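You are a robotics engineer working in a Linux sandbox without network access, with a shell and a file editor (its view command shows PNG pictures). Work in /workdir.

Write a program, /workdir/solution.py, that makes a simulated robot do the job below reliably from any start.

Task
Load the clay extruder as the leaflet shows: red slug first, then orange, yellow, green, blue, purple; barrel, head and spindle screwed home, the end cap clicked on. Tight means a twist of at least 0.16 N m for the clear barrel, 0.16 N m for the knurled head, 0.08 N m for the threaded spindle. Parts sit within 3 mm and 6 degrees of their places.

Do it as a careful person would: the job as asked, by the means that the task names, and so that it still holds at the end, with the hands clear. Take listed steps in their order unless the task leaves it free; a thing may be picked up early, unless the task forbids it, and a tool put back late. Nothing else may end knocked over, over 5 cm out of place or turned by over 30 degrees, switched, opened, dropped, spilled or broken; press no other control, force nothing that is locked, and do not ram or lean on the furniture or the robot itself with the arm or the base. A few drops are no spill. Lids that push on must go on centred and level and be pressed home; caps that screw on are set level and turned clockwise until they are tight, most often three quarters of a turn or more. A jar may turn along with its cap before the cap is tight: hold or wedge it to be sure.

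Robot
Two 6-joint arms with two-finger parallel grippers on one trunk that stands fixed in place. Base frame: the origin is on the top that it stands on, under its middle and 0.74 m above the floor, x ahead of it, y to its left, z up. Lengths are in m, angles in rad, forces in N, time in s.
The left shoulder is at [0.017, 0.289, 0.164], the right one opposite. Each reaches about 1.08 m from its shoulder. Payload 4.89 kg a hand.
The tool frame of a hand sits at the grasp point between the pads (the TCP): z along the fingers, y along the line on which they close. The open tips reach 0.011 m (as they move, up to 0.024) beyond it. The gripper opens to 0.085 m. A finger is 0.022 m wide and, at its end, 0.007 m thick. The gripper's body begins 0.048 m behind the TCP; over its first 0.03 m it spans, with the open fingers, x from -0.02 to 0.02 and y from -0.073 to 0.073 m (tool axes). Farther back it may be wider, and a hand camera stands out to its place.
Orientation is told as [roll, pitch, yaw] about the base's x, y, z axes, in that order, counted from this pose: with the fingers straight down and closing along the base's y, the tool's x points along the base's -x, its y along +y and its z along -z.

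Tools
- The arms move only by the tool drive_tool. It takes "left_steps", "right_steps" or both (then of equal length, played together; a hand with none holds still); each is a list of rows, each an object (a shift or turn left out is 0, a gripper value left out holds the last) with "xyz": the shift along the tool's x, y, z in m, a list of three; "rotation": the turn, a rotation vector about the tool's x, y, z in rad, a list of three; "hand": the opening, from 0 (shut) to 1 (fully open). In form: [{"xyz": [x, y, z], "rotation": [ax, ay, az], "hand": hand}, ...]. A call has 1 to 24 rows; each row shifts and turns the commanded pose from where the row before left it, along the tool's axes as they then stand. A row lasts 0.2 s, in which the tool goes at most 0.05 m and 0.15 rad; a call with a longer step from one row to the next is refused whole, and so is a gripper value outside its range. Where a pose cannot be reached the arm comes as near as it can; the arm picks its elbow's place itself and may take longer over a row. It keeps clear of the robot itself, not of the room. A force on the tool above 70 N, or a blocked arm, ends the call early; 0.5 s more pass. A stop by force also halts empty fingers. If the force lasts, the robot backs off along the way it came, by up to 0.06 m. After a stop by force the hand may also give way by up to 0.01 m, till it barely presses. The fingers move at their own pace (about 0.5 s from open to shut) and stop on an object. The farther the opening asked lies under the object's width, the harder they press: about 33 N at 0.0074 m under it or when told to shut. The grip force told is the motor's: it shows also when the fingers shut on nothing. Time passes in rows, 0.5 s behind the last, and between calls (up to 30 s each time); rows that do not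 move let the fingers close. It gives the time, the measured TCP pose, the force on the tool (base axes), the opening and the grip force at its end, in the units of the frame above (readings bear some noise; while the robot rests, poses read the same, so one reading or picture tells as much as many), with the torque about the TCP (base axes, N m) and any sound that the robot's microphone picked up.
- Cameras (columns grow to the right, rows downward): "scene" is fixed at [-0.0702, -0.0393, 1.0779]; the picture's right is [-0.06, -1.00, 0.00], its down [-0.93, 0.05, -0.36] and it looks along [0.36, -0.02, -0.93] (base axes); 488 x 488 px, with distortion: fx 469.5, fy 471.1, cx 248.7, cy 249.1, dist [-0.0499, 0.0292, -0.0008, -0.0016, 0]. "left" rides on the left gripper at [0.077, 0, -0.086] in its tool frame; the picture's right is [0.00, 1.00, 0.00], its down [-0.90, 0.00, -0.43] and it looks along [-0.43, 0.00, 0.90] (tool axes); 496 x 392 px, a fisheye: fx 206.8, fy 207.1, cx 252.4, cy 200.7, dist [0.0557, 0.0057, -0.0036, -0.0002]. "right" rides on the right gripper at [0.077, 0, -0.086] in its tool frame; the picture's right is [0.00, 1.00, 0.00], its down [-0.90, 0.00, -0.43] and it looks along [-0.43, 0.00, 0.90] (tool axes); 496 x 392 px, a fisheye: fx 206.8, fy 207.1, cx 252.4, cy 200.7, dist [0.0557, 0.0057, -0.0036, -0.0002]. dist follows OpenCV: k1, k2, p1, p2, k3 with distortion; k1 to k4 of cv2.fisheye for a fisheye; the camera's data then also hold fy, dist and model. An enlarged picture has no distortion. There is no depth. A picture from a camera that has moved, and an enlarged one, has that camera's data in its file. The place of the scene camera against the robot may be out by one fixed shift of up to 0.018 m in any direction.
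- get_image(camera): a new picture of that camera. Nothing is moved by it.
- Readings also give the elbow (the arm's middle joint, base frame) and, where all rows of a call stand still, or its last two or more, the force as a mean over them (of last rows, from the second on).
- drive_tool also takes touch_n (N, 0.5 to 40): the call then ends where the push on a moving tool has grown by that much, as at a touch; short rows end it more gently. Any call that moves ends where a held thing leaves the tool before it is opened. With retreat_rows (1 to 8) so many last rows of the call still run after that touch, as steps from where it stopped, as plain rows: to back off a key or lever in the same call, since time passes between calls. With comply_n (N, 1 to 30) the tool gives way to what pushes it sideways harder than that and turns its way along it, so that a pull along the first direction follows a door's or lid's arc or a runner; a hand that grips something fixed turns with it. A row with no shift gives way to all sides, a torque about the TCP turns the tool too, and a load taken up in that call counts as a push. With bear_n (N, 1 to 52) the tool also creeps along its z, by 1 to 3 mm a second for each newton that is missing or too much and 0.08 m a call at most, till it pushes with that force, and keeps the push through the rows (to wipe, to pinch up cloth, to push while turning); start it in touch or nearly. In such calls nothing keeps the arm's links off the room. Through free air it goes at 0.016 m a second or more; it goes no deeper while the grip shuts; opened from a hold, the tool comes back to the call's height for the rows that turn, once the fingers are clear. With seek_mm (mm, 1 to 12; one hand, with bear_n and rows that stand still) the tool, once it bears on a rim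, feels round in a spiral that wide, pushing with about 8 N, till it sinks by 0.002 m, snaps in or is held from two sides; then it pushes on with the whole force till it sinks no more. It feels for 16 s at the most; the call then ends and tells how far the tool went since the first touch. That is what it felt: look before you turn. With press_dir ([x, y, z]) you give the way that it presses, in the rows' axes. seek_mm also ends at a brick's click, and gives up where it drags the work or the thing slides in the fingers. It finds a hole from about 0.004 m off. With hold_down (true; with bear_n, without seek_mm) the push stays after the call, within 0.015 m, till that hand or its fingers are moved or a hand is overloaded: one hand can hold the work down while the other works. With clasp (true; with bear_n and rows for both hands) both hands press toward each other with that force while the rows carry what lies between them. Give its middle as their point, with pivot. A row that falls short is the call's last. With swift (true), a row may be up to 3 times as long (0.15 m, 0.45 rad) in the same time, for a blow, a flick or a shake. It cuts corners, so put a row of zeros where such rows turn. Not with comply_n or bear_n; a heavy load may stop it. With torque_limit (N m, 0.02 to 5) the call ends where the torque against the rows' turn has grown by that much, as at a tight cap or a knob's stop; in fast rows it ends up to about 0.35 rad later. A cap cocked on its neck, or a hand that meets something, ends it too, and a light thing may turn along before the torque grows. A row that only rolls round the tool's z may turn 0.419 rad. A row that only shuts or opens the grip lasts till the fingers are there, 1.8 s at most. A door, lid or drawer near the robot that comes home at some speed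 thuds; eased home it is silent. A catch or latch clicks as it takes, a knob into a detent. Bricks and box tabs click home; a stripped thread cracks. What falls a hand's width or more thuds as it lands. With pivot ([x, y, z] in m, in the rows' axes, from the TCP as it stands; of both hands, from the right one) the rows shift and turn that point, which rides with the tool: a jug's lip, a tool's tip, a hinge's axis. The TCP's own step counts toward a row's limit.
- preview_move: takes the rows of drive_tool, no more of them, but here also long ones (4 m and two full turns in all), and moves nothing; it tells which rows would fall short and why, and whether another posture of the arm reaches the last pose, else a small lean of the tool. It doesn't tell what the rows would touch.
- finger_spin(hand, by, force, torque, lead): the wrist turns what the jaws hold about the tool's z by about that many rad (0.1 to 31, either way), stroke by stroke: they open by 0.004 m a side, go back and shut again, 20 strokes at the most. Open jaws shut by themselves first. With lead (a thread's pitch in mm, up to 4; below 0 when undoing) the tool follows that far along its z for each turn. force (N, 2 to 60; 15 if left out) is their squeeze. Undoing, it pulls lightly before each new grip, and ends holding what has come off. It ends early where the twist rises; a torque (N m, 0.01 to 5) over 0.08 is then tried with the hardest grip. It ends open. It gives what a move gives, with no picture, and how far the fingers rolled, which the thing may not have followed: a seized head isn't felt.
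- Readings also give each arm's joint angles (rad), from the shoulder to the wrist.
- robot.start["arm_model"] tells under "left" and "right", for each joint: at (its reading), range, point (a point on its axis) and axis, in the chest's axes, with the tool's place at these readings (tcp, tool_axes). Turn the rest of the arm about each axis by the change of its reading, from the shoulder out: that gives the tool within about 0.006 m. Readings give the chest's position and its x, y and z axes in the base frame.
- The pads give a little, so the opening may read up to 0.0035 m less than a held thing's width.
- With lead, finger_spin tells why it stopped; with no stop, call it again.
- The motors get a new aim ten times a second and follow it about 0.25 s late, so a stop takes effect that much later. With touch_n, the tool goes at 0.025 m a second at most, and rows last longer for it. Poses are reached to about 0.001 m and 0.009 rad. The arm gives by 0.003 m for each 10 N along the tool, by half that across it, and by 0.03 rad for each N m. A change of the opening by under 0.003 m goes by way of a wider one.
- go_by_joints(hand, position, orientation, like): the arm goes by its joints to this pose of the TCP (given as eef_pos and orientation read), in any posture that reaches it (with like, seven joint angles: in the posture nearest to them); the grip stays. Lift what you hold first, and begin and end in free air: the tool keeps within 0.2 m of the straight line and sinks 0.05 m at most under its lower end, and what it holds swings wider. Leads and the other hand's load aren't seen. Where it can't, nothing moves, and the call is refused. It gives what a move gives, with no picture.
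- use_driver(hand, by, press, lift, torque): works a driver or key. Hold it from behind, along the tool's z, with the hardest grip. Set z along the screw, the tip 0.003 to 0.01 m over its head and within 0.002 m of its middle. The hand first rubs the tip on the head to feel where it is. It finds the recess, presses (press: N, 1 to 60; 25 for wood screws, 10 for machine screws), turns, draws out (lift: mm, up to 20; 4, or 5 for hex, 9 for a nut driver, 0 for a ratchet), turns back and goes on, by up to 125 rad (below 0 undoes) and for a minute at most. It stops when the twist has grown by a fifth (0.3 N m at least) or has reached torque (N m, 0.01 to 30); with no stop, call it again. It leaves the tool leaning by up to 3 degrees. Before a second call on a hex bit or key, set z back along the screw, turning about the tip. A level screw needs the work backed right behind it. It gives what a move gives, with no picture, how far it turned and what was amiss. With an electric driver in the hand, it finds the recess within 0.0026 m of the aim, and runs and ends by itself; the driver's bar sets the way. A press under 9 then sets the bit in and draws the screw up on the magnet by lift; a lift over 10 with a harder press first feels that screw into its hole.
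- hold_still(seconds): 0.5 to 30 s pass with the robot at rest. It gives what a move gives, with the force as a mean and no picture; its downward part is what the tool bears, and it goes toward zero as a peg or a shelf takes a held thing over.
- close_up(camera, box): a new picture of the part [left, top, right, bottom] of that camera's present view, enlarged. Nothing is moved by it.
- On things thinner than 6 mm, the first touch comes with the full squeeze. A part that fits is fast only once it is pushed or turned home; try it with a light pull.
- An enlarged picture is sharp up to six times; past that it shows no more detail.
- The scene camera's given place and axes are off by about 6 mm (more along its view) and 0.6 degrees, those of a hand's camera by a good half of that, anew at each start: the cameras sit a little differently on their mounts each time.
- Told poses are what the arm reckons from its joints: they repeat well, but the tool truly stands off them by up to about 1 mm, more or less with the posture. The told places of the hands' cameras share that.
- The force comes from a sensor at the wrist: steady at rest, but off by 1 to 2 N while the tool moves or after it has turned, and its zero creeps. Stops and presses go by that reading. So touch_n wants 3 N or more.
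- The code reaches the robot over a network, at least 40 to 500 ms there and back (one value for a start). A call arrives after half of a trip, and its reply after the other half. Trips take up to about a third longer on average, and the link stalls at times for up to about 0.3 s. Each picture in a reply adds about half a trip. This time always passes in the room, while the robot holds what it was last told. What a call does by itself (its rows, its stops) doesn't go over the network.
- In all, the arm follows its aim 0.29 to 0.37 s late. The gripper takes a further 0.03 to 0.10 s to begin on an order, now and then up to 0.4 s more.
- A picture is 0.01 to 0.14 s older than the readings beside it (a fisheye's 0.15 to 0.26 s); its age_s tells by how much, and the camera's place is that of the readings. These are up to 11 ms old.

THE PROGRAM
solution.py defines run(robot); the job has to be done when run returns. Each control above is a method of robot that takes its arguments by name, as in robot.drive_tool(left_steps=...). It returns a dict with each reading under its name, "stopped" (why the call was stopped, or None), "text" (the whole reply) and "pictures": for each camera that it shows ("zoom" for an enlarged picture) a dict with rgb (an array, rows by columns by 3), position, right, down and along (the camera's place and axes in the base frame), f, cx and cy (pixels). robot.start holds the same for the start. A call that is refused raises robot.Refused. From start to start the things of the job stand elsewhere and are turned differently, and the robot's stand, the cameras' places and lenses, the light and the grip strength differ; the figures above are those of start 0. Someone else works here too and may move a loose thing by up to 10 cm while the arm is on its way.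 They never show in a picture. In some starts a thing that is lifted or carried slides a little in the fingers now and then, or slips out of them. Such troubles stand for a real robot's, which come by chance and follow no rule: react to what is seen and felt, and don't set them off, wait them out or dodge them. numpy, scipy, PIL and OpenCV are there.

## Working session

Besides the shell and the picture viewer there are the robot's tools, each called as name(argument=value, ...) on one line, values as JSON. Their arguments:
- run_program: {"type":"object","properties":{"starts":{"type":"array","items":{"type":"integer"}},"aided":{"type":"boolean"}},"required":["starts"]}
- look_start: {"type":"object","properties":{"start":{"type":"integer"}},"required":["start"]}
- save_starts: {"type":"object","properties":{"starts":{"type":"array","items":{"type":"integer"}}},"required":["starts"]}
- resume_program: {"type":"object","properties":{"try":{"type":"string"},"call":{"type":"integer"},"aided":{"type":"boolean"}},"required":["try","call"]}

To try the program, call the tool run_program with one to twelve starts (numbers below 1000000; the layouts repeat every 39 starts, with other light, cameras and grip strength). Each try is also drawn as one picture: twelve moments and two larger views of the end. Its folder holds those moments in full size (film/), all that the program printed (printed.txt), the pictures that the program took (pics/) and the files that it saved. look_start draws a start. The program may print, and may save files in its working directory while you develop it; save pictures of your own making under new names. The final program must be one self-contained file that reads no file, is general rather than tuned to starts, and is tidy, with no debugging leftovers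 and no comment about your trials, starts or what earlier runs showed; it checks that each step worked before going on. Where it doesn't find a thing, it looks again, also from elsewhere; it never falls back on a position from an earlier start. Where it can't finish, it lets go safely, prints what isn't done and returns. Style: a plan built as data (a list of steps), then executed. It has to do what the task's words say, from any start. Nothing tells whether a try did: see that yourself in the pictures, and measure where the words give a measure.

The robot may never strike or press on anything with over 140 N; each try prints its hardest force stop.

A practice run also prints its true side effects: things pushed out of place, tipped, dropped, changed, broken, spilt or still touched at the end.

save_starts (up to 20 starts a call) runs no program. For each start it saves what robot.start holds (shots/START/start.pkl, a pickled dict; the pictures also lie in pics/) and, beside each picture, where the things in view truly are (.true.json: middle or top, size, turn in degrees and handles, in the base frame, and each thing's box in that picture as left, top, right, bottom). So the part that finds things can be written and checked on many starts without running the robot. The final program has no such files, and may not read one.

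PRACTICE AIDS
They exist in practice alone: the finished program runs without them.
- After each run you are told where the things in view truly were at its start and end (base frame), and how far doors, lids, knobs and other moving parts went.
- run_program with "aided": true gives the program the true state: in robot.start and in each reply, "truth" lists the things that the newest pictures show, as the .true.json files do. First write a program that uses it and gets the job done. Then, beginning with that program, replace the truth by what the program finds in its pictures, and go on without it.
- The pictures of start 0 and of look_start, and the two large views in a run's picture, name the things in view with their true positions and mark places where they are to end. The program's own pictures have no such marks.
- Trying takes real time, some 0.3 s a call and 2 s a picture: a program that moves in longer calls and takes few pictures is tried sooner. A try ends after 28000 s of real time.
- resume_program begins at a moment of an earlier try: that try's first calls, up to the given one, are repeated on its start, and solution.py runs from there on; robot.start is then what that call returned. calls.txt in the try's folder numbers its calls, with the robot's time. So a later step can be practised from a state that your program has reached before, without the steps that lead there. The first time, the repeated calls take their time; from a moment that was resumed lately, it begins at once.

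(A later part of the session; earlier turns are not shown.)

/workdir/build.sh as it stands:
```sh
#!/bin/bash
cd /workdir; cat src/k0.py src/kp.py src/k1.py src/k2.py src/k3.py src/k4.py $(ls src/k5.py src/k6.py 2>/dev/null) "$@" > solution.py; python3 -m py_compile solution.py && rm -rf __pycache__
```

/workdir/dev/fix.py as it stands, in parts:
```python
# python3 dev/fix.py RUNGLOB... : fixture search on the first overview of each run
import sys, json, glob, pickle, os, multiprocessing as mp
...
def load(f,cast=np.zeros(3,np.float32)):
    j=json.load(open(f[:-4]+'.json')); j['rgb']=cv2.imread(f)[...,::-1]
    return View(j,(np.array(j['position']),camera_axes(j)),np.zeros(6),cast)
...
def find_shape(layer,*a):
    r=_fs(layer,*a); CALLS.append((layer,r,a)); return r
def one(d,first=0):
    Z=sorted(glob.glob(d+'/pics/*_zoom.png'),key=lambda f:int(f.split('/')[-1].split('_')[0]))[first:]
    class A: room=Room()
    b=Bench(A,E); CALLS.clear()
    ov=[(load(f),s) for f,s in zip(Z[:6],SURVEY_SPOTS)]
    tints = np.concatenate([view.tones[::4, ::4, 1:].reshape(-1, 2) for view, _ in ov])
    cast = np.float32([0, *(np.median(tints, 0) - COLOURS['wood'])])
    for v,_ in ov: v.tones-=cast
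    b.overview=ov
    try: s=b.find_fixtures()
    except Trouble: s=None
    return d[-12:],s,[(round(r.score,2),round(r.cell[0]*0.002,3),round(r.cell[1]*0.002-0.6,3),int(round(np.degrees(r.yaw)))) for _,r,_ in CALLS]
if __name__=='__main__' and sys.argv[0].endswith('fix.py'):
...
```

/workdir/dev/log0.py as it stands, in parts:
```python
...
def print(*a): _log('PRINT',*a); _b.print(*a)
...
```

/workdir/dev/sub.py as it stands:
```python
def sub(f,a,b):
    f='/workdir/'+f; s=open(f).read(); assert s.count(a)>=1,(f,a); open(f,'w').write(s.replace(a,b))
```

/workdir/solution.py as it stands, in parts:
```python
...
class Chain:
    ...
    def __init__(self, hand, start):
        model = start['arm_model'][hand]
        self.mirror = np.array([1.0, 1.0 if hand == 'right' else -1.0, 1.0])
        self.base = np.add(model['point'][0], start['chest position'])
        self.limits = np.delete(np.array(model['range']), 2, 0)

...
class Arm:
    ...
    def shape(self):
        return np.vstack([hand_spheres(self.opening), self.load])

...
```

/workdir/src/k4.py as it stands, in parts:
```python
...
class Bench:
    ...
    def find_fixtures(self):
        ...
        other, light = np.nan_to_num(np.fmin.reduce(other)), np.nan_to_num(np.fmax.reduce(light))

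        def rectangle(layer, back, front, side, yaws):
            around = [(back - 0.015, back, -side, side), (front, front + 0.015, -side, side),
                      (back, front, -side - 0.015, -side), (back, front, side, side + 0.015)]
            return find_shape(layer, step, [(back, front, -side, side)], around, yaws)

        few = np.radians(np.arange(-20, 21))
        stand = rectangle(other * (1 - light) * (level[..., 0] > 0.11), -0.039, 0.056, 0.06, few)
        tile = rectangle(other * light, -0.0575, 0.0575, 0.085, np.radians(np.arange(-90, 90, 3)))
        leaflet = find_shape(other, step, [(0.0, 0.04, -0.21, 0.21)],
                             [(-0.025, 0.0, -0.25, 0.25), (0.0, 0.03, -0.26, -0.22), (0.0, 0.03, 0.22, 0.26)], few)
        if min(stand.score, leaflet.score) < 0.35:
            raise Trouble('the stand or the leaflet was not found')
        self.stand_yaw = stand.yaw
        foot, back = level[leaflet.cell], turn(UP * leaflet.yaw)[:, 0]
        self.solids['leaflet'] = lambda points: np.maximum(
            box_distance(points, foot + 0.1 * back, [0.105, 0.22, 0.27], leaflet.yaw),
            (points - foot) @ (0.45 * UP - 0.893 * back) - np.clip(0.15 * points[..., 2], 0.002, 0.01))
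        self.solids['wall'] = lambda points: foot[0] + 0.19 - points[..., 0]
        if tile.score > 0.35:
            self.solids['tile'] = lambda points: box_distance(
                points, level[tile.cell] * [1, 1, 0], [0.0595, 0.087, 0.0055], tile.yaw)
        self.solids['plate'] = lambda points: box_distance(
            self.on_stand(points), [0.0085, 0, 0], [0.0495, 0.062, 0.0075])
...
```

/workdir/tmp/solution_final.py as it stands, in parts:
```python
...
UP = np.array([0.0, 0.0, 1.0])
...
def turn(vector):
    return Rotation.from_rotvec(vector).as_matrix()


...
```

View /workdir/tmp/fix2.png

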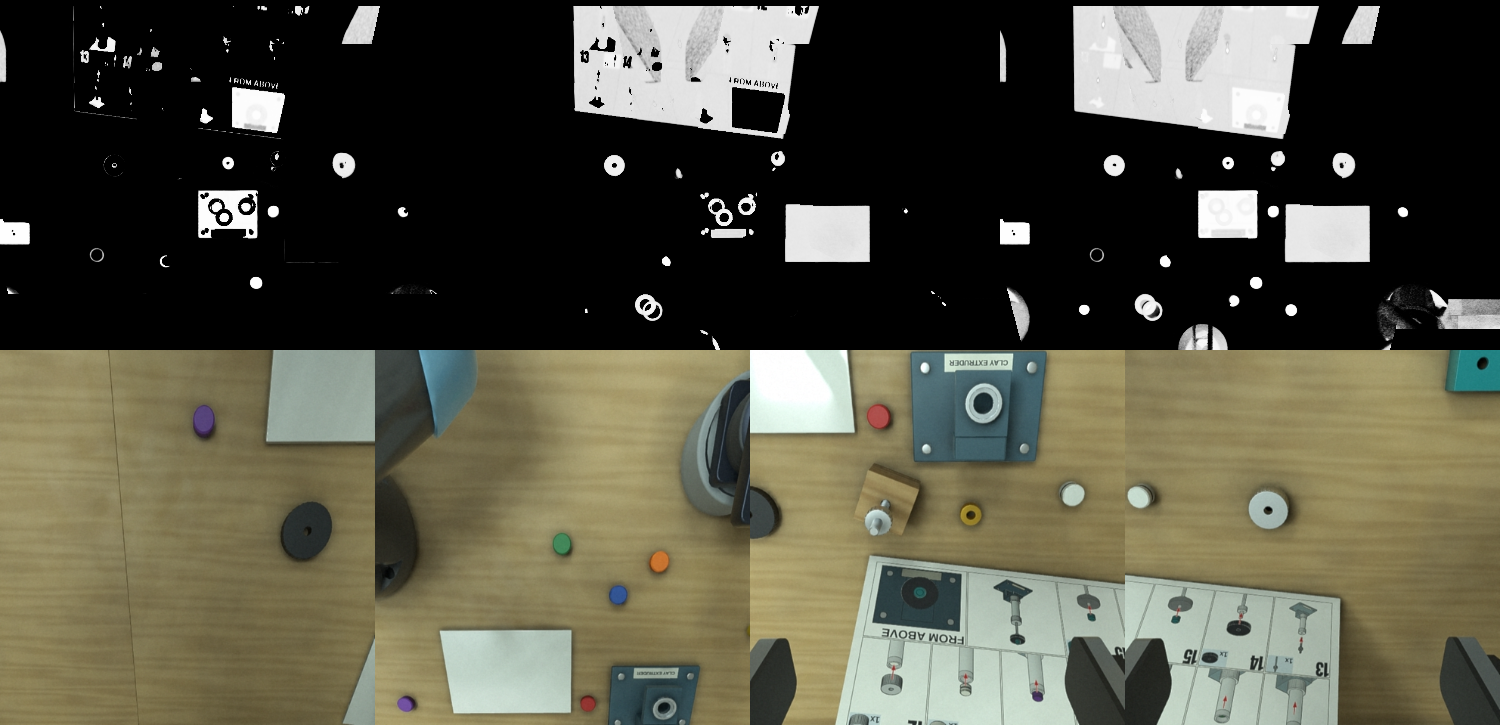

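```bash
cd /workdir && python3 - <<'EOF'
exec(open('dev/sub.py').read())
sub('src/k4.py','''        stand = rectangle(other * (1 - light) * (level[..., 0] > 0.11), -0.039, 0.056, 0.06, few)
        tile = rectangle(other * light, -0.0575, 0.0575, 0.085, np.radians(np.arange(-90, 90, 3)))
        leaflet = find_shape(other, step, [(0.0, 0.04, -0.21, 0.21)],
                             [(-0.025, 0.0, -0.25, 0.25), (0.0, 0.03, -0.26, -0.22), (0.0, 0.03, 0.22, 0.26)], few)
''','''        leaflet = find_shape(other, step, [(0.0, 0.04, -0.21, 0.21)],
                             [(-0.025, 0.0, -0.25, 0.25), (0.0, 0.03, -0.26, -0.22), (0.0, 0.03, 0.22, 0.26)], few)
        foot, back = level[leaflet.cell], turn(UP * leaflet.yaw)[:, 0]
        before_leaflet = (level[..., 0] > 0.11) & ((level - foot) @ back < 0)
        stand = rectangle(other * (1 - light) * before_leaflet, -0.039, 0.056, 0.06, few)
        tile = rectangle(other * light, -0.0575, 0.0575, 0.085, np.radians(np.arange(-90, 90, 3)))
''')
sub('src/k4.py','''        self.stand_yaw = stand.yaw
        foot, back = level[leaflet.cell], turn(UP * leaflet.yaw)[:, 0]
''','''        self.stand_yaw = stand.yaw
''')
sub('dev/fix.py',"round(r.cell[0]*0.002,3),round(r.cell[1]*0.002-0.6,3)","round(float(r.cell[0]*0.002),3),round(float(r.cell[1]*0.002-0.6),3)")
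EOF
./build.sh && time python3 dev/fix.py '049_*' '050_*' '051_*' '057_*' '062_*' | sed 's/[(),]//g; s/\[//; s/\]//'
```

```text
049_start201 0.78 0.514 -0.052 1 0.75 0.31 -0.052 -1 0.87 0.282 -0.252 0
049_start205 0.83 0.494 -0.214 1 0.76 0.306 -0.148 1 0.83 0.276 -0.35 0
049_start209 0.83 0.41 -0.1 1 0.8 0.208 -0.104 1 0.8 0.18 -0.302 0
049_start213 0.85 0.478 -0.104 1 0.75 0.31 -0.1 -1 0.87 0.28 -0.302 0
049_start218 0.84 0.496 -0.07 2 0.72 0.314 -0.102 1 0.86 0.254 -0.294 0
049_start221 0.79 0.52 -0.058 -3 0.74 0.308 -0.05 -1 0.86 0.278 -0.25 0
050_start234 0.84 0.42 -0.102 -2 0.74 0.212 -0.054 1 0.81 0.182 -0.254 0
050_start235 0.86 0.472 -0.04 -1 0.69 0.256 -0.05 1 0.87 0.216 -0.272 -3
050_start236 0.8 0.514 -0.112 3 0.77 0.308 -0.1 1 0.85 0.246 -0.314 -24
050_start237 0.8 0.492 0.016 5 0.71 0.306 -0.1 1 0.85 0.278 -0.298 0
050_start238 0.87 0.464 -0.014 -2 0.68 0.252 -0.048 1 0.83 0.186 -0.258 6
050_start239 0.83 0.432 -0.086 -1 0.67 0.262 -0.05 1 0.88 0.232 -0.25 0
050_start241 0.83 0.454 -0.038 2 0.64 0.256 -0.05 -1 0.85 0.226 -0.25 0
050_start242 0.85 0.466 -0.046 1 0.68 0.26 -0.052 1 0.79 0.17 -0.216 0
050_start243 0.78 0.53 -0.128 -1 0.67 0.316 -0.1 1 0.86 0.278 -0.3 0
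050_start245 0.82 0.504 -0.068 -2 0.68 0.316 -0.1 5 0.85 0.278 -0.298 0
050_start246 0.84 0.464 -0.03 -1 0.58 0.254 -0.048 1 0.88 0.226 -0.248 0
050_start247 0.83 0.506 -0.086 2 0.68 0.312 -0.1 2 0.86 0.28 -0.302 0
/051_start27 0.81 0.512 -0.064 -1 0.73 0.308 -0.05 1 0.86 0.278 -0.25 0
/051_start28 0.86 0.458 0.004 2 0.66 0.258 -0.052 1 0.78 0.186 -0.254 -12
/051_start29 0.86 0.444 0.042 -7 0.69 0.26 -0.054 1 0.86 0.23 -0.252 0
/051_start30 0.86 0.47 -0.084 2 0.69 0.256 -0.102 1 0.83 0.218 -0.314 3
/051_start31 0.81 0.52 -0.128 1 0.77 0.314 -0.1 1 0.81 0.302 -0.278 3
/051_start32 0.84 0.462 -0.088 -6 0.71 0.26 -0.104 1 0.89 0.236 -0.28 0
/051_start33 0.81 0.49 -0.056 2 0.75 0.306 -0.052 -1 0.86 0.274 -0.252 0
/051_start34 0.85 0.454 -0.068 -2 0.67 0.254 -0.05 1 0.85 0.224 -0.25 0
/051_start35 0.88 0.432 0.028 -4 0.68 0.26 -0.054 -1 0.86 0.244 -0.244 0
/051_start36 0.83 0.496 -0.006 3 0.77 0.306 -0.102 1 0.82 0.278 -0.304 0
/051_start37 0.88 0.474 -0.078 1 0.67 0.264 -0.05 1 0.89 0.234 -0.25 0
/051_start38 0.84 0.408 -0.132 -3 0.77 0.204 -0.058 1 0.81 0.09 -0.252 9
057_start405 0.84 0.474 -0.058 -1 0.68 0.262 -0.048 1 0.83 0.2 -0.256 6
057_start406 0.74 0.514 -0.096 1 0.73 0.308 -0.094 -2 0.85 0.278 -0.306 -3
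057_start407 0.82 0.51 -0.156 2 0.77 0.31 -0.102 1 0.8 0.164 -0.248 -15
057_start409 0.82 0.492 -0.156 3 0.71 0.308 -0.102 1 0.86 0.28 -0.304 0
057_start410 0.81 0.462 -0.044 -1 0.62 0.262 -0.05 -1 0.87 0.232 -0.248 0
057_start411 0.87 0.456 0.024 1 0.64 0.256 -0.046 1 0.88 0.226 -0.246 0
057_start412 0.83 0.512 -0.198 3 0.73 0.314 -0.2 2 0.82 0.296 -0.396 -3
057_start414 0.86 0.448 0.01 1 0.69 0.258 -0.052 1 0.86 0.23 -0.256 0
057_start415 0.81 0.514 0.088 -2 0.76 0.308 -0.048 -1 0.87 0.278 -0.248 0
057_start420 0.83 0.474 -0.086 2 0.68 0.262 -0.102 -1 0.8 0.22 -0.316 3
057_start422 0.85 0.456 -0.088 -6 0.72 0.256 -0.102 1 0.86 0.234 -0.278 0
057_start424 0.86 0.456 -0.066 -2 0.7 0.256 -0.048 1 0.85 0.226 -0.248 0
062_start507 0.87 0.416 -0.098 -2 0.74 0.21 -0.048 1 0.83 0.18 -0.248 0
062_start510 0.86 0.496 0.022 5 0.67 0.312 -0.096 1 0.89 0.278 -0.296 0
062_start513 0.77 0.52 -0.054 1 0.73 0.314 -0.052 -1 0.89 0.282 -0.254 0
062_start517 0.83 0.496 -0.214 -1 0.71 0.304 -0.148 -1 0.88 0.276 -0.348 0
062_start519 0.82 0.464 -0.036 -1 0.59 0.256 -0.054 1 0.86 0.228 -0.252 0
062_start521 0.87 0.416 -0.096 1 0.82 0.212 -0.1 1 0.82 0.184 -0.298 0
062_start525 0.84 0.472 -0.1 -1 0.71 0.306 -0.098 2 0.86 0.274 -0.3 0
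062_start530 0.82 0.492 -0.072 2 0.73 0.31 -0.104 2 0.84 0.25 -0.298 0
062_start534 0.83 0.514 -0.066 -1 0.7 0.312 -0.052 2 0.87 0.276 -0.252 0
062_start536 0.87 0.448 0.038 -8 0.65 0.262 -0.056 1 0.88 0.232 -0.256 0
062_start540 0.85 0.496 -0.06 3 0.74 0.31 -0.056 1 0.87 0.282 -0.256 0
062_start544 0.87 0.472 -0.08 1 0.64 0.26 -0.052 1 0.88 0.23 -0.252 0
real	1m20.206s
user	2m23.298s
sys	0m9.536s
```

```bash
cd /workdir && ./build.sh && cp solution.py tmp/solution_063.py && awk 'length>120' solution.py | wc -l; python3 -m pyflakes solution.py 2>&1 | head
```

```text
0
python3.13: No module named pyflakes
```

run_program(starts=[547,548,550,551,553,554,555,557,559,572,575,584])

```text
start 547: the program ran to its end; ended at 1241 s after 681 calls; force stops 0; side effects: none; picture: runs/063_start547/film.png
truly, at the start (base frame, m): brass die middle [0.364, 0.114, 0.006], turned 26.0 degrees; seal ring middle [0.377, -0.01, 0.004], turned 129.0 degrees; red clay slug middle [0.152, -0.298, 0.009], turned 87.0 degrees; orange clay slug middle [0.253, -0.436, 0.006], turned 64.0 degrees; yellow clay slug middle [0.125, -0.152, 0.006], turned 129.0 degrees; green clay slug middle [0.518, -0.289, 0.006], turned 54.0 degrees; blue clay slug middle [0.145, -0.089, 0.006], turned -102.0 degrees; purple clay slug middle [0.396, -0.076, 0.006], turned 83.0 degrees; white piston middle [0.377, 0.228, 0.008], turned 106.0 degrees; hand wheel middle [0.422, -0.172, 0.006], turned -80.0 degrees; clear barrel middle [0.034, -0.129, 0.056], turned -43.0 degrees; knurled head middle [0.202, 0.084, 0.011], turned 71.0 degrees; threaded spindle middle [0.331, -0.24, 0.058], turned -105.0 degrees; teal end cap middle [0.081, 0.098, 0.008], turned -154.0 degrees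; extruder leaflet middle [0.572, -0.043, 0.133], turned -91.0 degrees; drilled pine block middle [0.331, -0.24, 0.018], turned -105.0 degrees
truly, at the end (base frame, m): brass die middle [0.26, -0.05, 0.065], turned 18.0 degrees; seal ring middle [0.261, -0.05, 0.066], turned 129.0 degrees; red clay slug middle [0.261, -0.05, 0.076], turned 42.0 degrees; orange clay slug middle [0.261, -0.05, 0.088], turned 137.0 degrees; yellow clay slug middle [0.259, -0.05, 0.1], turned 24.0 degrees; green clay slug middle [0.26, -0.05, 0.112], turned 98.0 degrees; blue clay slug middle [0.26, -0.051, 0.124], turned -114.0 degrees; purple clay slug middle [0.26, -0.049, 0.136], turned 97.0 degrees; white piston middle [0.26, -0.05, 0.15], turned 91.0 degrees; hand wheel middle [0.26, -0.05, 0.25], turned -50.0 degrees; clear barrel middle [0.26, -0.05, 0.108], turned -73.0 degrees; knurled head middle [0.26, -0.05, 0.164], turned 59.0 degrees; threaded spindle middle [0.26, -0.05, 0.213], turned -72.0 degrees; teal end cap middle [0.26, -0.05, 0.264], turned 177.0 degrees; extruder leaflet middle [0.572, -0.043, 0.133], turned -91.0 degrees; drilled pine block middle [0.331, -0.24, 0.018], turned -105.0 degrees
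seat the die: it slipped out of the fingers
load the yellow slug: it slipped out of the fingers
screw on the head: the head is no longer where it was
The extruder is loaded.

start 548: the program ran to its end; ended at 958 s after 508 calls; force stops 0; side effects: none; picture: runs/063_start548/film.png
truly, at the start (base frame, m): brass die middle [0.419, -0.149, 0.006], turned -123.0 degrees; seal ring middle [0.123, -0.043, 0.004], turned -18.0 degrees; red clay slug middle [0.469, -0.07, 0.006], turned -161.0 degrees; orange clay slug middle [0.129, 0.058, 0.006], turned 50.0 degrees; yellow clay slug middle [0.414, 0.001, 0.006], turned -69.0 degrees; green clay slug middle [0.377, -0.339, 0.006], turned -155.0 degrees; blue clay slug middle [0.326, 0.014, 0.006], turned 132.0 degrees; purple clay slug middle [0.321, -0.257, 0.012], turned 16.0 degrees; white piston middle [0.342, 0.218, 0.008], turned -140.0 degrees; hand wheel middle [0.465, -0.384, 0.006], turned -108.0 degrees; clear barrel middle [0.251, 0.05, 0.056], turned 38.0 degrees; knurled head middle [0.407, 0.071, 0.011], turned -49.0 degrees; threaded spindle middle [0.423, -0.237, 0.058], turned -79.0 degrees; teal end cap middle [0.147, 0.115, 0.008], turned -179.0 degrees; extruder leaflet middle [0.615, -0.108, 0.133], turned -88.0 degrees; drilled pine block middle [0.423, -0.237, 0.018], turned -79.0 degrees
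truly, at the end (base frame, m): brass die middle [0.31, -0.1, 0.065], turned -108.0 degrees; seal ring middle [0.311, -0.1, 0.066], turned -48.0 degrees; red clay slug middle [0.31, -0.101, 0.076], turned -164.0 degrees; orange clay slug middle [0.309, -0.1, 0.088], turned 15.0 degrees; yellow clay slug middle [0.31, -0.101, 0.1], turned -75.0 degrees; green clay slug middle [0.31, -0.101, 0.112], turned -101.0 degrees; blue clay slug middle [0.31, -0.1, 0.124], turned 113.0 degrees; purple clay slug middle [0.31, -0.1, 0.136], turned 49.0 degrees; white piston middle [0.31, -0.1, 0.15], turned -150.0 degrees; hand wheel middle [0.311, -0.1, 0.25], turned -58.0 degrees; clear barrel middle [0.31, -0.1, 0.108], turned 24.0 degrees; knurled head middle [0.31, -0.1, 0.164], turned -65.0 degrees; threaded spindle middle [0.31, -0.1, 0.213], turned -43.0 degrees; teal end cap middle [0.31, -0.1, 0.264], turned 151.0 degrees; drilled pine block middle [0.423, -0.237, 0.018], turned -79.0 degrees; extruder leaflet middle [0.615, -0.108, 0.133], turned -88.0 degrees
seat the hand wheel: the fingers missed the hand wheel
The extruder is loaded.

start 550: the program ran to its end; ended at 1084 s after 554 calls; force stops 0; side effects: none; picture: runs/063_start550/film.png
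truly, at the start (base frame, m): brass die middle [0.023, -0.156, 0.006], turned 117.0 degrees; seal ring middle [0.3, 0.199, 0.004], turned -110.0 degrees; red clay slug middle [0.138, -0.209, 0.012], turned 44.0 degrees; orange clay slug middle [0.164, -0.04, 0.006], turned 87.0 degrees; yellow clay slug middle [0.393, -0.061, 0.006], turned -25.0 degrees; green clay slug middle [0.311, -0.422, 0.006], turned -18.0 degrees; blue clay slug middle [0.216, -0.386, 0.006], turned 76.0 degrees; purple clay slug middle [0.3, -0.145, 0.006], turned 133.0 degrees; white piston middle [0.232, 0.114, 0.008], turned 91.0 degrees; hand wheel middle [0.415, -0.328, 0.006], turned -170.0 degrees; clear barrel middle [0.228, 0.184, 0.056], turned -88.0 degrees; knurled head middle [0.377, 0.01, 0.011], turned -28.0 degrees; threaded spindle middle [0.377, -0.211, 0.058], turned -113.0 degrees; teal end cap middle [0.26, 0.052, 0.008], turned 15.0 degrees; extruder leaflet middle [0.568, -0.02, 0.133], turned -92.0 degrees; drilled pine block middle [0.377, -0.211, 0.018], turned -113.0 degrees
truly, at the end (base frame, m): brass die middle [0.26, -0.05, 0.065], turned 86.0 degrees; seal ring middle [0.26, -0.05, 0.066], turned -125.0 degrees; red clay slug middle [0.26, -0.049, 0.076], turned 39.0 degrees; orange clay slug middle [0.261, -0.05, 0.088], turned 77.0 degrees; yellow clay slug middle [0.259, -0.05, 0.1], turned -16.0 degrees; green clay slug middle [0.26, -0.051, 0.112], turned 53.0 degrees; blue clay slug middle [0.259, -0.05, 0.124], turned 159.0 degrees; purple clay slug middle [0.26, -0.05, 0.136], turned 143.0 degrees; white piston middle [0.26, -0.05, 0.15], turned 73.0 degrees; hand wheel middle [0.26, -0.049, 0.25], turned -124.0 degrees; clear barrel middle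 [0.26, -0.05, 0.108], turned -98.0 degrees; knurled head middle [0.26, -0.05, 0.164], turned -23.0 degrees; threaded spindle middle [0.26, -0.05, 0.213], turned -79.0 degrees; teal end cap middle [0.26, -0.05, 0.264], turned 11.0 degrees; extruder leaflet middle [0.568, -0.02, 0.133], turned -92.0 degrees; drilled pine block middle [0.377, -0.211, 0.018], turned -113.0 degrees
The extruder is loaded.

start 551: the program ran to its end; ended at 1108 s after 576 calls; force stops 0; side effects: none; picture: runs/063_start551/film.png
truly, at the start (base frame, m): brass die middle [0.083, -0.144, 0.006], turned -101.0 degrees; seal ring middle [0.093, -0.065, 0.004], turned 29.0 degrees; red clay slug middle [0.185, -0.083, 0.006], turned 17.0 degrees; orange clay slug middle [0.079, -0.267, 0.006], turned 104.0 degrees; yellow clay slug middle [0.304, -0.392, 0.006], turned -175.0 degrees; green clay slug middle [0.147, -0.021, 0.006], turned 165.0 degrees; blue clay slug middle [0.105, -0.197, 0.006], turned 82.0 degrees; purple clay slug middle [0.097, 0.018, 0.006], turned -88.0 degrees; white piston middle [0.258, 0.123, 0.008], turned 4.0 degrees; hand wheel middle [0.378, -0.344, 0.006], turned 164.0 degrees; clear barrel middle [0.16, 0.145, 0.056], turned 67.0 degrees; knurled head middle [0.359, 0.028, 0.011], turned 112.0 degrees; threaded spindle middle [0.373, -0.149, 0.058], turned -79.0 degrees; teal end cap middle [0.233, 0.203, 0.008], turned 0.0 degrees; extruder leaflet middle [0.526, -0.088, 0.133], turned -90.0 degrees; drilled pine block middle [0.373, -0.149, 0.018], turned -79.0 degrees
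truly, at the end (base frame, m): brass die middle [0.26, -0.05, 0.065], turned -116.0 degrees; seal ring middle [0.26, -0.05, 0.066], turned 15.0 degrees; red clay slug middle [0.26, -0.051, 0.076], turned 7.0 degrees; orange clay slug middle [0.259, -0.05, 0.088], turned 85.0 degrees; yellow clay slug middle [0.26, -0.05, 0.1], turned -89.0 degrees; green clay slug middle [0.26, -0.05, 0.112], turned 142.0 degrees; blue clay slug middle [0.259, -0.049, 0.124], turned 88.0 degrees; purple clay slug middle [0.26, -0.049, 0.136], turned -162.0 degrees; white piston middle [0.26, -0.05, 0.15], turned -10.0 degrees; hand wheel middle [0.26, -0.05, 0.25], turned -136.0 degrees; clear barrel middle [0.26, -0.05, 0.108], turned 38.0 degrees; knurled head middle [0.26, -0.05, 0.164], turned 107.0 degrees; threaded spindle middle [0.26, -0.05, 0.213], turned -71.0 degrees; teal end cap middle [0.26, -0.05, 0.264], turned -15.0 degrees; extruder leaflet middle [0.526, -0.088, 0.133], turned -90.0 degrees; drilled pine block middle [0.373, -0.149, 0.018], turned -79.0 degrees
The extruder is loaded.

start 553: the program ran to its end; ended at 1106 s after 534 calls; force stops 0; side effects: none; picture: runs/063_start553/film.png
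truly, at the start (base frame, m): brass die middle [0.274, 0.267, 0.006], turned 80.0 degrees; seal ring middle [0.405, -0.061, 0.004], turned -31.0 degrees; red clay slug middle [0.348, -0.123, 0.006], turned 62.0 degrees; orange clay slug middle [0.213, -0.045, 0.01], turned -82.0 degrees; yellow clay slug middle [0.22, -0.412, 0.006], turned 88.0 degrees; green clay slug middle [0.13, -0.228, 0.006], turned 127.0 degrees; blue clay slug middle [0.347, 0.044, 0.006], turned 73.0 degrees; purple clay slug middle [0.281, -0.103, 0.014], turned -82.0 degrees; white piston middle [0.295, 0.044, 0.008], turned 135.0 degrees; hand wheel middle [0.359, -0.278, 0.006], turned 80.0 degrees; clear barrel middle [0.057, 0.189, 0.056], turned -57.0 degrees; knurled head middle [0.405, 0.217, 0.011], turned 116.0 degrees; threaded spindle middle [0.355, -0.184, 0.058], turned -83.0 degrees; teal end cap middle [0.335, 0.155, 0.008], turned -176.0 degrees; extruder leaflet middle [0.553, -0.033, 0.133], turned -87.0 degrees; drilled pine block middle [0.355, -0.184, 0.018], turned -83.0 degrees
truly, at the end (base frame, m): brass die middle [0.26, -0.05, 0.065], turned 65.0 degrees; seal ring middle [0.26, -0.05, 0.066], turned -17.0 degrees; red clay slug middle [0.26, -0.05, 0.076], turned 88.0 degrees; orange clay slug middle [0.261, -0.05, 0.088], turned -115.0 degrees; yellow clay slug middle [0.26, -0.05, 0.1], turned 157.0 degrees; green clay slug middle [0.26, -0.05, 0.112], turned 143.0 degrees; blue clay slug middle [0.26, -0.049, 0.124], turned 75.0 degrees; purple clay slug middle [0.259, -0.05, 0.136], turned -71.0 degrees; white piston middle [0.26, -0.05, 0.15], turned 133.0 degrees; hand wheel middle [0.261, -0.05, 0.25], turned 125.0 degrees; clear barrel middle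 [0.26, -0.05, 0.108], turned -83.0 degrees; knurled head middle [0.26, -0.05, 0.164], turned 105.0 degrees; threaded spindle middle [0.26, -0.05, 0.213], turned -55.0 degrees; teal end cap middle [0.26, -0.05, 0.264], turned 168.0 degrees; drilled pine block middle [0.354, -0.184, 0.018], turned -83.0 degrees; extruder leaflet middle [0.553, -0.033, 0.133], turned -87.0 degrees
The extruder is loaded.

start 554: the program ran to its end; ended at 1016 s after 533 calls; force stops 0; side effects: none; picture: runs/063_start554/film.png
truly, at the start (base frame, m): brass die middle [0.166, -0.044, 0.006], turned -14.0 degrees; seal ring middle [0.348, -0.107, 0.004], turned -94.0 degrees; red clay slug middle [0.412, -0.228, 0.006], turned 42.0 degrees; orange clay slug middle [0.4, -0.312, 0.006], turned -45.0 degrees; yellow clay slug middle [0.225, -0.164, 0.012], turned -109.0 degrees; green clay slug middle [0.076, -0.104, 0.006], turned -18.0 degrees; blue clay slug middle [0.134, -0.253, 0.012], turned 14.0 degrees; purple clay slug middle [0.428, -0.08, 0.006], turned 76.0 degrees; white piston middle [0.361, 0.046, 0.008], turned 149.0 degrees; hand wheel middle [0.31, -0.314, 0.006], turned 51.0 degrees; clear barrel middle [0.199, 0.213, 0.017], turned -108.0 degrees; knurled head middle [0.345, 0.218, 0.011], turned 178.0 degrees; threaded spindle middle [0.312, -0.191, 0.058], turned -114.0 degrees; teal end cap middle [0.28, 0.102, 0.008], turned -30.0 degrees; extruder leaflet middle [0.563, -0.042, 0.133], turned -89.0 degrees; drilled pine block middle [0.312, -0.191, 0.018], turned -114.0 degrees
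truly, at the end (base frame, m): brass die middle [0.26, -0.05, 0.065], turned -29.0 degrees; seal ring middle [0.26, -0.05, 0.066], turned -79.0 degrees; red clay slug middle [0.26, -0.05, 0.076], turned 70.0 degrees; orange clay slug middle [0.26, -0.051, 0.088], turned 1.0 degrees; yellow clay slug middle [0.26, -0.05, 0.1], turned -87.0 degrees; green clay slug middle [0.26, -0.05, 0.112], turned -33.0 degrees; blue clay slug middle [0.259, -0.05, 0.124], turned 11.0 degrees; purple clay slug middle [0.26, -0.051, 0.136], turned 91.0 degrees; white piston middle [0.26, -0.05, 0.15], turned 146.0 degrees; hand wheel middle [0.26, -0.049, 0.25], turned 96.0 degrees; clear barrel middle [0.26, -0.05, 0.108], turned 101.0 degrees; knurled head middle [0.26, -0.05, 0.164], turned 168.0 degrees; threaded spindle middle [0.26, -0.05, 0.213], turned -78.0 degrees; teal end cap middle [0.26, -0.05, 0.264], turned -30.0 degrees; extruder leaflet middle [0.563, -0.042, 0.133], turned -89.0 degrees; drilled pine block middle [0.312, -0.191, 0.018], turned -114.0 degrees
screw on the barrel: the barrel is no longer where it was
The extruder is loaded.

start 555: the program ran to its end; ended at 1044 s after 567 calls; force stops 0; side effects: none; picture: runs/063_start555/film.png
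truly, at the start (base frame, m): brass die middle [0.488, -0.215, 0.006], turned -69.0 degrees; seal ring middle [0.268, 0.116, 0.004], turned 165.0 degrees; red clay slug middle [0.442, -0.106, 0.006], turned 1.0 degrees; orange clay slug middle [0.264, -0.062, 0.011], turned 99.0 degrees; yellow clay slug middle [0.437, -0.399, 0.006], turned -46.0 degrees; green clay slug middle [0.343, -0.37, 0.01], turned 131.0 degrees; blue clay slug middle [0.104, -0.225, 0.006], turned -23.0 degrees; purple clay slug middle [0.255, -0.136, 0.006], turned 60.0 degrees; white piston middle [0.469, -0.043, 0.008], turned 151.0 degrees; hand wheel middle [0.412, -0.32, 0.006], turned 73.0 degrees; clear barrel middle [0.186, -0.02, 0.056], turned -130.0 degrees; knurled head middle [0.337, -0.008, 0.011], turned 42.0 degrees; threaded spindle middle [0.39, -0.209, 0.058], turned -97.0 degrees; teal end cap middle [0.128, 0.206, 0.008], turned 53.0 degrees; extruder leaflet middle [0.624, -0.13, 0.133], turned -91.0 degrees; drilled pine block middle [0.39, -0.209, 0.018], turned -97.0 degrees
truly, at the end (base frame, m): brass die middle [0.31, -0.1, 0.065], turned -39.0 degrees; seal ring middle [0.31, -0.1, 0.066], turned 134.0 degrees; red clay slug middle [0.309, -0.1, 0.076], turned 16.0 degrees; orange clay slug middle [0.31, -0.1, 0.088], turned 64.0 degrees; yellow clay slug middle [0.309, -0.1, 0.1], turned 0.0 degrees; green clay slug middle [0.31, -0.1, 0.112], turned 178.0 degrees; blue clay slug middle [0.31, -0.101, 0.124], turned -33.0 degrees; purple clay slug middle [0.309, -0.1, 0.136], turned 40.0 degrees; white piston middle [0.31, -0.1, 0.15], turned 151.0 degrees; hand wheel middle [0.31, -0.1, 0.25], turned 118.0 degrees; clear barrel middle [0.31, -0.1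, 0.108], turned -145.0 degrees; knurled head middle [0.31, -0.1, 0.164], turned 44.0 degrees; threaded spindle middle [0.31, -0.1, 0.213], turned -77.0 degrees; teal end cap middle [0.31, -0.1, 0.264], turned 8.0 degrees; drilled pine block middle [0.39, -0.209, 0.018], turned -97.0 degrees; extruder leaflet middle [0.624, -0.13, 0.133], turned -91.0 degrees
The extruder is loaded.

start 557: the program ran to its end; ended at 1027 s after 527 calls; force stops 0; side effects: none; picture: runs/063_start557/film.png
truly, at the start (base frame, m): brass die middle [0.294, 0.191, 0.006], turned -118.0 degrees; seal ring middle [0.206, -0.108, 0.004], turned -117.0 degrees; red clay slug middle [0.258, -0.129, 0.011], turned 89.0 degrees; orange clay slug middle [0.433, -0.34, 0.006], turned 103.0 degrees; yellow clay slug middle [0.375, 0.034, 0.006], turned -11.0 degrees; green clay slug middle [0.132, -0.17, 0.006], turned -32.0 degrees; blue clay slug middle [0.431, -0.122, 0.006], turned -72.0 degrees; purple clay slug middle [0.392, -0.167, 0.006], turned -69.0 degrees; white piston middle [0.116, -0.079, 0.008], turned -49.0 degrees; hand wheel middle [0.451, -0.454, 0.006], turned -139.0 degrees; clear barrel middle [0.411, 0.169, 0.056], turned -178.0 degrees; knurled head middle [0.06, 0.093, 0.011], turned 5.0 degrees; threaded spindle middle [0.409, -0.243, 0.058], turned -103.0 degrees; teal end cap middle [0.298, 0.247, 0.008], turned -130.0 degrees; extruder leaflet middle [0.594, -0.076, 0.133], turned -92.0 degrees; drilled pine block middle [0.409, -0.243, 0.018], turned -103.0 degrees
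truly, at the end (base frame, m): brass die middle [0.31, -0.099, 0.065], turned -148.0 degrees; seal ring middle [0.311, -0.1, 0.066], turned -132.0 degrees; red clay slug middle [0.311, -0.1, 0.076], turned 56.0 degrees; orange clay slug middle [0.309, -0.1, 0.088], turned 146.0 degrees; yellow clay slug middle [0.31, -0.101, 0.1], turned -18.0 degrees; green clay slug middle [0.311, -0.1, 0.112], turned -52.0 degrees; blue clay slug middle [0.31, -0.1, 0.124], turned -57.0 degrees; purple clay slug middle [0.311, -0.1, 0.136], turned -57.0 degrees; hand wheel middle [0.31, -0.1, 0.25], turned -78.0 degrees; clear barrel middle [0.31, -0.1, 0.108], turned 167.0 degrees; knurled head middle [0.31, -0.1, 0.164], turned -44.0 degrees; threaded spindle middle [0.31, -0.1, 0.213], turned -81.0 degrees; teal end cap middle [0.31, -0.1, 0.264], turned -160.0 degrees; drilled pine block middle [0.409, -0.243, 0.018], turned -103.0 degrees; white glazed tile middle [0.28, -0.3, 0.003], turned -90.0 degrees; extruder leaflet middle [0.594, -0.076, 0.133], turned -92.0 degrees
The extruder is loaded.

start 559: the program ran to its end; ended at 1243 s after 641 calls; force stops 0; side effects: none; picture: runs/063_start559/film.png
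truly, at the start (base frame, m): brass die middle [0.263, 0.076, 0.006], turned -155.0 degrees; seal ring middle [0.41, 0.086, 0.004], turned -88.0 degrees; red clay slug middle [0.295, -0.483, 0.006], turned 87.0 degrees; orange clay slug middle [0.223, -0.18, 0.006], turned 18.0 degrees; yellow clay slug middle [0.436, -0.084, 0.006], turned 62.0 degrees; green clay slug middle [0.362, -0.176, 0.006], turned -170.0 degrees; blue clay slug middle [0.34, -0.457, 0.006], turned -70.0 degrees; purple clay slug middle [0.165, -0.153, 0.006], turned 88.0 degrees; white piston middle [0.188, -0.086, 0.008], turned -26.0 degrees; hand wheel middle [0.425, -0.311, 0.006], turned -27.0 degrees; clear barrel middle [0.331, 0.049, 0.056], turned 142.0 degrees; knurled head middle [0.379, 0.226, 0.011], turned 54.0 degrees; threaded spindle middle [0.416, -0.196, 0.058], turned -88.0 degrees; teal end cap middle [0.217, 0.116, 0.008], turned -25.0 degrees; extruder leaflet middle [0.602, -0.082, 0.133], turned -88.0 degrees; drilled pine block middle [0.416, -0.196, 0.018], turned -88.0 degrees
truly, at the end (base frame, m): brass die middle [0.31, -0.1, 0.065], turned -170.0 degrees; seal ring middle [0.309, -0.1, 0.066], turned -104.0 degrees; red clay slug middle [0.31, -0.1, 0.076], turned 145.0 degrees; orange clay slug middle [0.31, -0.101, 0.088], turned 15.0 degrees; yellow clay slug middle [0.309, -0.1, 0.1], turned 49.0 degrees; green clay slug middle [0.31, -0.1, 0.112], turned -162.0 degrees; blue clay slug middle [0.31, -0.099, 0.124], turned -1.0 degrees; purple clay slug middle [0.31, -0.1, 0.136], turned 78.0 degrees; white piston middle [0.31, -0.1, 0.15], turned -44.0 degrees; hand wheel middle [0.31, -0.1, 0.25], turned 2.0 degrees; clear barrel middle [0.31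, -0.1, 0.108], turned 128.0 degrees; knurled head middle [0.31, -0.1, 0.164], turned 42.0 degrees; threaded spindle middle [0.31, -0.1, 0.213], turned -64.0 degrees; teal end cap middle [0.31, -0.1, 0.264], turned -98.0 degrees; drilled pine block middle [0.416, -0.196, 0.018], turned -88.0 degrees; extruder leaflet middle [0.602, -0.082, 0.133], turned -88.0 degrees
load the red slug: it slipped out of the fingers
click on the end cap: the fingers missed the end cap
The extruder is loaded.

start 572: the program ran to its end; ended at 1009 s after 520 calls; force stops 0; side effects: none; picture: runs/063_start572/film.png
truly, at the start (base frame, m): brass die middle [0.326, 0.221, 0.006], turned -94.0 degrees; seal ring middle [0.439, 0.189, 0.004], turned -179.0 degrees; red clay slug middle [0.287, 0.047, 0.006], turned 105.0 degrees; orange clay slug middle [0.193, 0.094, 0.006], turned -153.0 degrees; yellow clay slug middle [0.251, 0.001, 0.006], turned 0.0 degrees; green clay slug middle [0.13, -0.069, 0.006], turned 32.0 degrees; blue clay slug middle [0.414, -0.408, 0.006], turned -140.0 degrees; purple clay slug middle [0.468, -0.238, 0.006], turned 93.0 degrees; white piston middle [0.376, 0.193, 0.008], turned 109.0 degrees; hand wheel middle [0.426, -0.338, 0.006], turned 109.0 degrees; clear barrel middle [0.089, 0.039, 0.056], turned 59.0 degrees; knurled head middle [0.394, 0.083, 0.011], turned 14.0 degrees; threaded spindle middle [0.401, -0.219, 0.058], turned -111.0 degrees; teal end cap middle [0.398, -0.026, 0.008], turned -116.0 degrees; extruder leaflet middle [0.617, -0.063, 0.133], turned -93.0 degrees; drilled pine block middle [0.401, -0.219, 0.018], turned -111.0 degrees
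truly, at the end (base frame, m): brass die middle [0.31, -0.05, 0.065], turned -109.0 degrees; seal ring middle [0.31, -0.05, 0.066], turned 166.0 degrees; red clay slug middle [0.311, -0.05, 0.076], turned 83.0 degrees; orange clay slug middle [0.311, -0.049, 0.088], turned -159.0 degrees; yellow clay slug middle [0.31, -0.049, 0.1], turned -9.0 degrees; green clay slug middle [0.309, -0.05, 0.112], turned 16.0 degrees; blue clay slug middle [0.31, -0.049, 0.124], turned -79.0 degrees; purple clay slug middle [0.31, -0.05, 0.136], turned 126.0 degrees; white piston middle [0.31, -0.05, 0.15], turned 98.0 degrees; hand wheel middle [0.31, -0.05, 0.25], turned 155.0 degrees; clear barrel middle [0.31, -0.05, 0.108], turned 29.0 degrees; knurled head middle [0.31, -0.05, 0.164], turned 6.0 degrees; threaded spindle middle [0.31, -0.05, 0.213], turned -79.0 degrees; teal end cap middle [0.31, -0.05, 0.264], turned -116.0 degrees; drilled pine block middle [0.401, -0.219, 0.018], turned -111.0 degrees; extruder leaflet middle [0.617, -0.063, 0.133], turned -93.0 degrees
The extruder is loaded.

start 575: the program ran to its end; ended at 1150 s after 524 calls; force stops 0; side effects: none; picture: runs/063_start575/film.png
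truly, at the start (base frame, m): brass die middle [0.368, -0.052, 0.006], turned 167.0 degrees; seal ring middle [0.186, 0.21, 0.004], turned -84.0 degrees; red clay slug middle [0.273, -0.141, 0.006], turned 118.0 degrees; orange clay slug middle [0.096, -0.063, 0.006], turned 70.0 degrees; yellow clay slug middle [0.173, 0.075, 0.006], turned -68.0 degrees; green clay slug middle [0.078, -0.177, 0.006], turned 72.0 degrees; blue clay slug middle [0.131, -0.108, 0.006], turned -11.0 degrees; purple clay slug middle [0.272, -0.399, 0.006], turned 156.0 degrees; white piston middle [0.347, 0.05, 0.008], turned -40.0 degrees; hand wheel middle [0.366, -0.281, 0.006], turned 168.0 degrees; clear barrel middle [0.09, 0.117, 0.056], turned 113.0 degrees; knurled head middle [0.359, 0.179, 0.011], turned -39.0 degrees; threaded spindle middle [0.349, -0.136, 0.058], turned -112.0 degrees; teal end cap middle [0.079, 0.235, 0.008], turned -46.0 degrees; extruder leaflet middle [0.539, 0.034, 0.133], turned -98.0 degrees; drilled pine block middle [0.349, -0.136, 0.018], turned -112.0 degrees
truly, at the end (base frame, m): brass die middle [0.26, -0.05, 0.065], turned -179.0 degrees; seal ring middle [0.26, -0.05, 0.066], turned -114.0 degrees; red clay slug middle [0.261, -0.05, 0.076], turned 136.0 degrees; yellow clay slug middle [0.259, -0.05, 0.1], turned -84.0 degrees; blue clay slug middle [0.26, -0.05, 0.124], turned -19.0 degrees; purple clay slug middle [0.259, -0.05, 0.136], turned -165.0 degrees; white piston middle [0.26, -0.05, 0.15], turned -41.0 degrees; hand wheel middle [0.26, -0.05, 0.25], turned -146.0 degrees; clear barrel middle [0.26, -0.05, 0.108], turned 85.0 degrees; knurled head middle [0.26, -0.05, 0.164], turned -54.0 degrees; threaded spindle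 middle [0.26, -0.05, 0.213], turned -92.0 degrees; teal end cap middle [0.26, -0.05, 0.264], turned -76.0 degrees; drilled pine block middle [0.349, -0.136, 0.018], turned -112.0 degrees; extruder leaflet middle [0.539, 0.034, 0.133], turned -98.0 degrees; white glazed tile middle [0.23, -0.25, 0.003], turned -90.0 degrees
The extruder is loaded.

start 584: the program ran to its end; ended at 1337 s after 591 calls; force stops 0; side effects: none; picture: runs/063_start584/film.png
truly, at the start (base frame, m): brass die middle [0.092, 0.099, 0.006], turned 177.0 degrees; orange clay slug middle [0.09, -0.062, 0.006], turned -26.0 degrees; yellow clay slug middle [0.143, -0.231, 0.012], turned -169.0 degrees; green clay slug middle [0.234, -0.256, 0.006], turned 139.0 degrees; blue clay slug middle [0.271, 0.153, 0.006], turned 21.0 degrees; purple clay slug middle [0.184, -0.186, 0.006], turned -65.0 degrees; white piston middle [0.174, 0.16, 0.008], turned -174.0 degrees; hand wheel middle [0.329, -0.037, 0.006], turned -128.0 degrees; clear barrel middle [0.17, 0.085, 0.056], turned 123.0 degrees; knurled head middle [0.27, 0.1, 0.011], turned 106.0 degrees; threaded spindle middle [0.275, -0.15, 0.058], turned -90.0 degrees; teal end cap middle [0.14, -0.089, 0.008], turned -169.0 degrees; extruder leaflet middle [0.509, -0.128, 0.133], turned -94.0 degrees; drilled pine block middle [0.275, -0.15, 0.018], turned -90.0 degrees
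truly, at the end (base frame, m): green clay slug middle [0.209, -0.05, 0.112], turned 179.0 degrees; blue clay slug middle [0.21, -0.051, 0.124], turned 6.0 degrees; purple clay slug middle [0.209, -0.05, 0.136], turned -50.0 degrees; white piston middle [0.21, -0.05, 0.15], turned 178.0 degrees; hand wheel middle [0.21, -0.05, 0.25], turned -113.0 degrees; clear barrel middle [0.21, -0.05, 0.108], turned 112.0 degrees; knurled head middle [0.21, -0.05, 0.164], turned 109.0 degrees; threaded spindle middle [0.21, -0.05, 0.213], turned -75.0 degrees; teal end cap middle [0.21, -0.05, 0.264], turned 160.0 degrees; drilled pine block middle [0.276, -0.15, 0.018], turned -90.0 degrees; extruder leaflet middle [0.509, -0.128, 0.133], turned -94.0 degrees; white glazed tile middle [0.095, -0.243, 0.003], turned -80.0 degrees; gear cover middle [0.18, 0.38, 0.013], turned -90.0 degrees
The extruder is loaded.
```

```bash
cd /workdir && cmp solution.py tmp/solution_063.py && cmp solution.py runs/063_start584/solution.py && echo "file = the one run"; python3 - <<'EOF'
import json,glob,cv2,numpy as np
rows=[]
for s,xy in ((557,(0.31,-0.1)),(575,(0.26,-0.05)),(584,(0.21,-0.05))):
    Z=sorted(glob.glob(f'runs/063_start{s}/pics/*_zoom.json'),key=lambda f:int(f.split('/')[-1].split('_')[0]))[12:]
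    hits=[]
    for f in Z:
        j=json.load(open(f)); im=cv2.imread(f[:-5]+'.png'); h,w=im.shape[:2]
        d=np.array(j['along'])+(w/2-j['cx'])/j['f']*np.array(j['right'])+(h/2-j['cy'])/j['f']*np.array(j['down']); d/=np.linalg.norm(d)
        p=np.array(j['position'])
        if d[2]>-0.9:
            t=(np.array(xy)-p[:2])@d[:2]/(d[:2]@d[:2]); q=p+t*d
            if np.hypot(*(q[:2]-xy))<0.01 and 0.05<q[2]<0.3 and 0.1<t<0.22: hits.append((f,q[2],im))
    print(s,[(f.split('/')[-1][:3],round(z,3)) for f,z,_ in hits])
    T=[cv2.putText(cv2.resize(im,(230,230)),'%d z%.3f'%(s,z),(4,16),0,0.5,(0,255,255),1) for _,z,im in hits]
    pick={557:T[-4:-2]+T[-1:],575:[T[i] for i in (3,5,7)],584:T[:6]+T[6:9]+T[-3:]}[s]
    rows+=pick
rows+= [np.zeros((230,230,3),np.uint8)]*(-len(rows)%6)
cv2.imwrite('tmp/end63.png',np.vstack([np.hstack(rows[i:i+6]) for i in range(0,len(rows),6)]))
EOF
```

```text
file = the one run
557 [('266', np.float64(0.09)), ('297', np.float64(0.102)), ('327', np.float64(0.114)), ('363', np.float64(0.126)), ('395', np.float64(0.138)), ('423', np.float64(0.15)), ('456', np.float64(0.164)), ('547', np.float64(0.262)), ('574', np.float64(0.278))]
575 [('189', np.float64(0.079)), ('219', np.float64(0.079)), ('281', np.float64(0.09)), ('309', np.float64(0.102)), ('340', np.float64(0.114)), ('370', np.float64(0.126)), ('400', np.float64(0.138)), ('432', np.float64(0.151)), ('462', np.float64(0.165)), ('550', np.float64(0.265)), ('577', np.float64(0.279))]
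584 [('307', np.float64(0.08)), ('360', np.float64(0.089)), ('389', np.float64(0.1)), ('416', np.float64(0.114)), ('446', np.float64(0.126)), ('474', np.float64(0.138)), ('504', np.float64(0.15)), ('534', np.float64(0.165)), ('620', np.float64(0.264)), ('647', np.float64(0.278))]
```

View /workdir/tmp/end63.png

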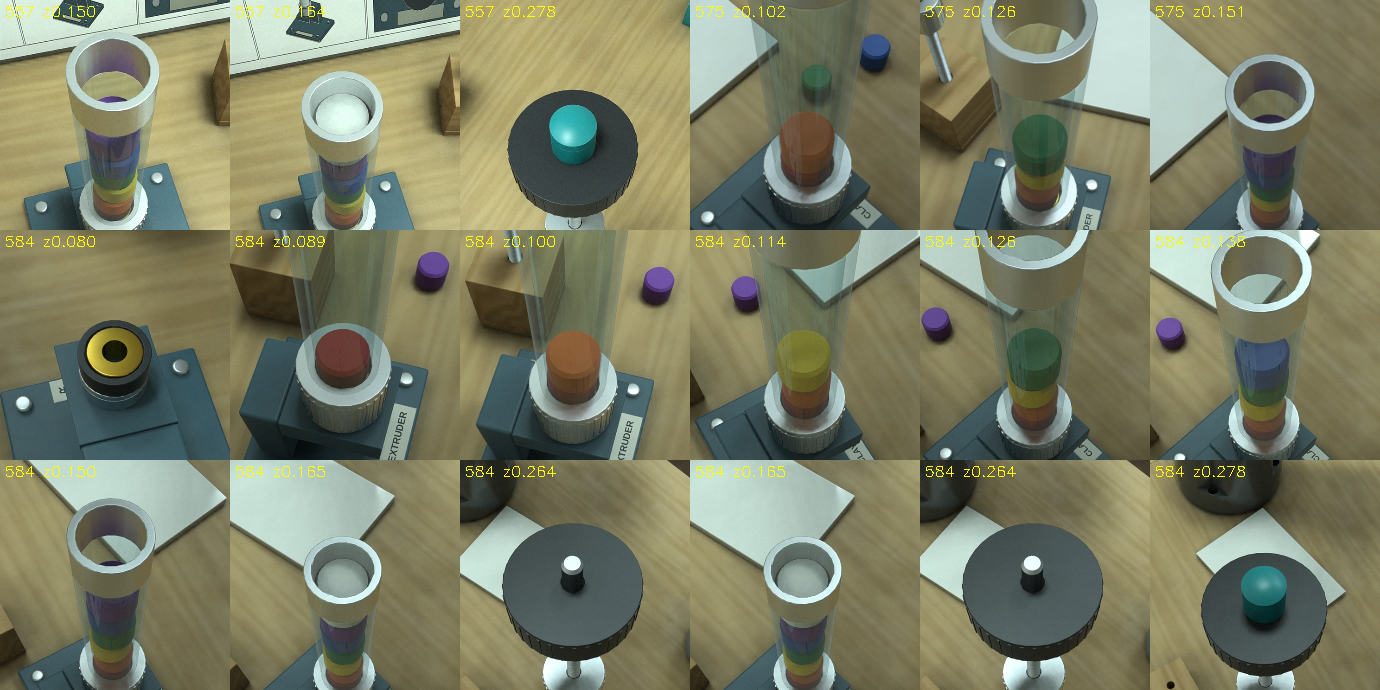

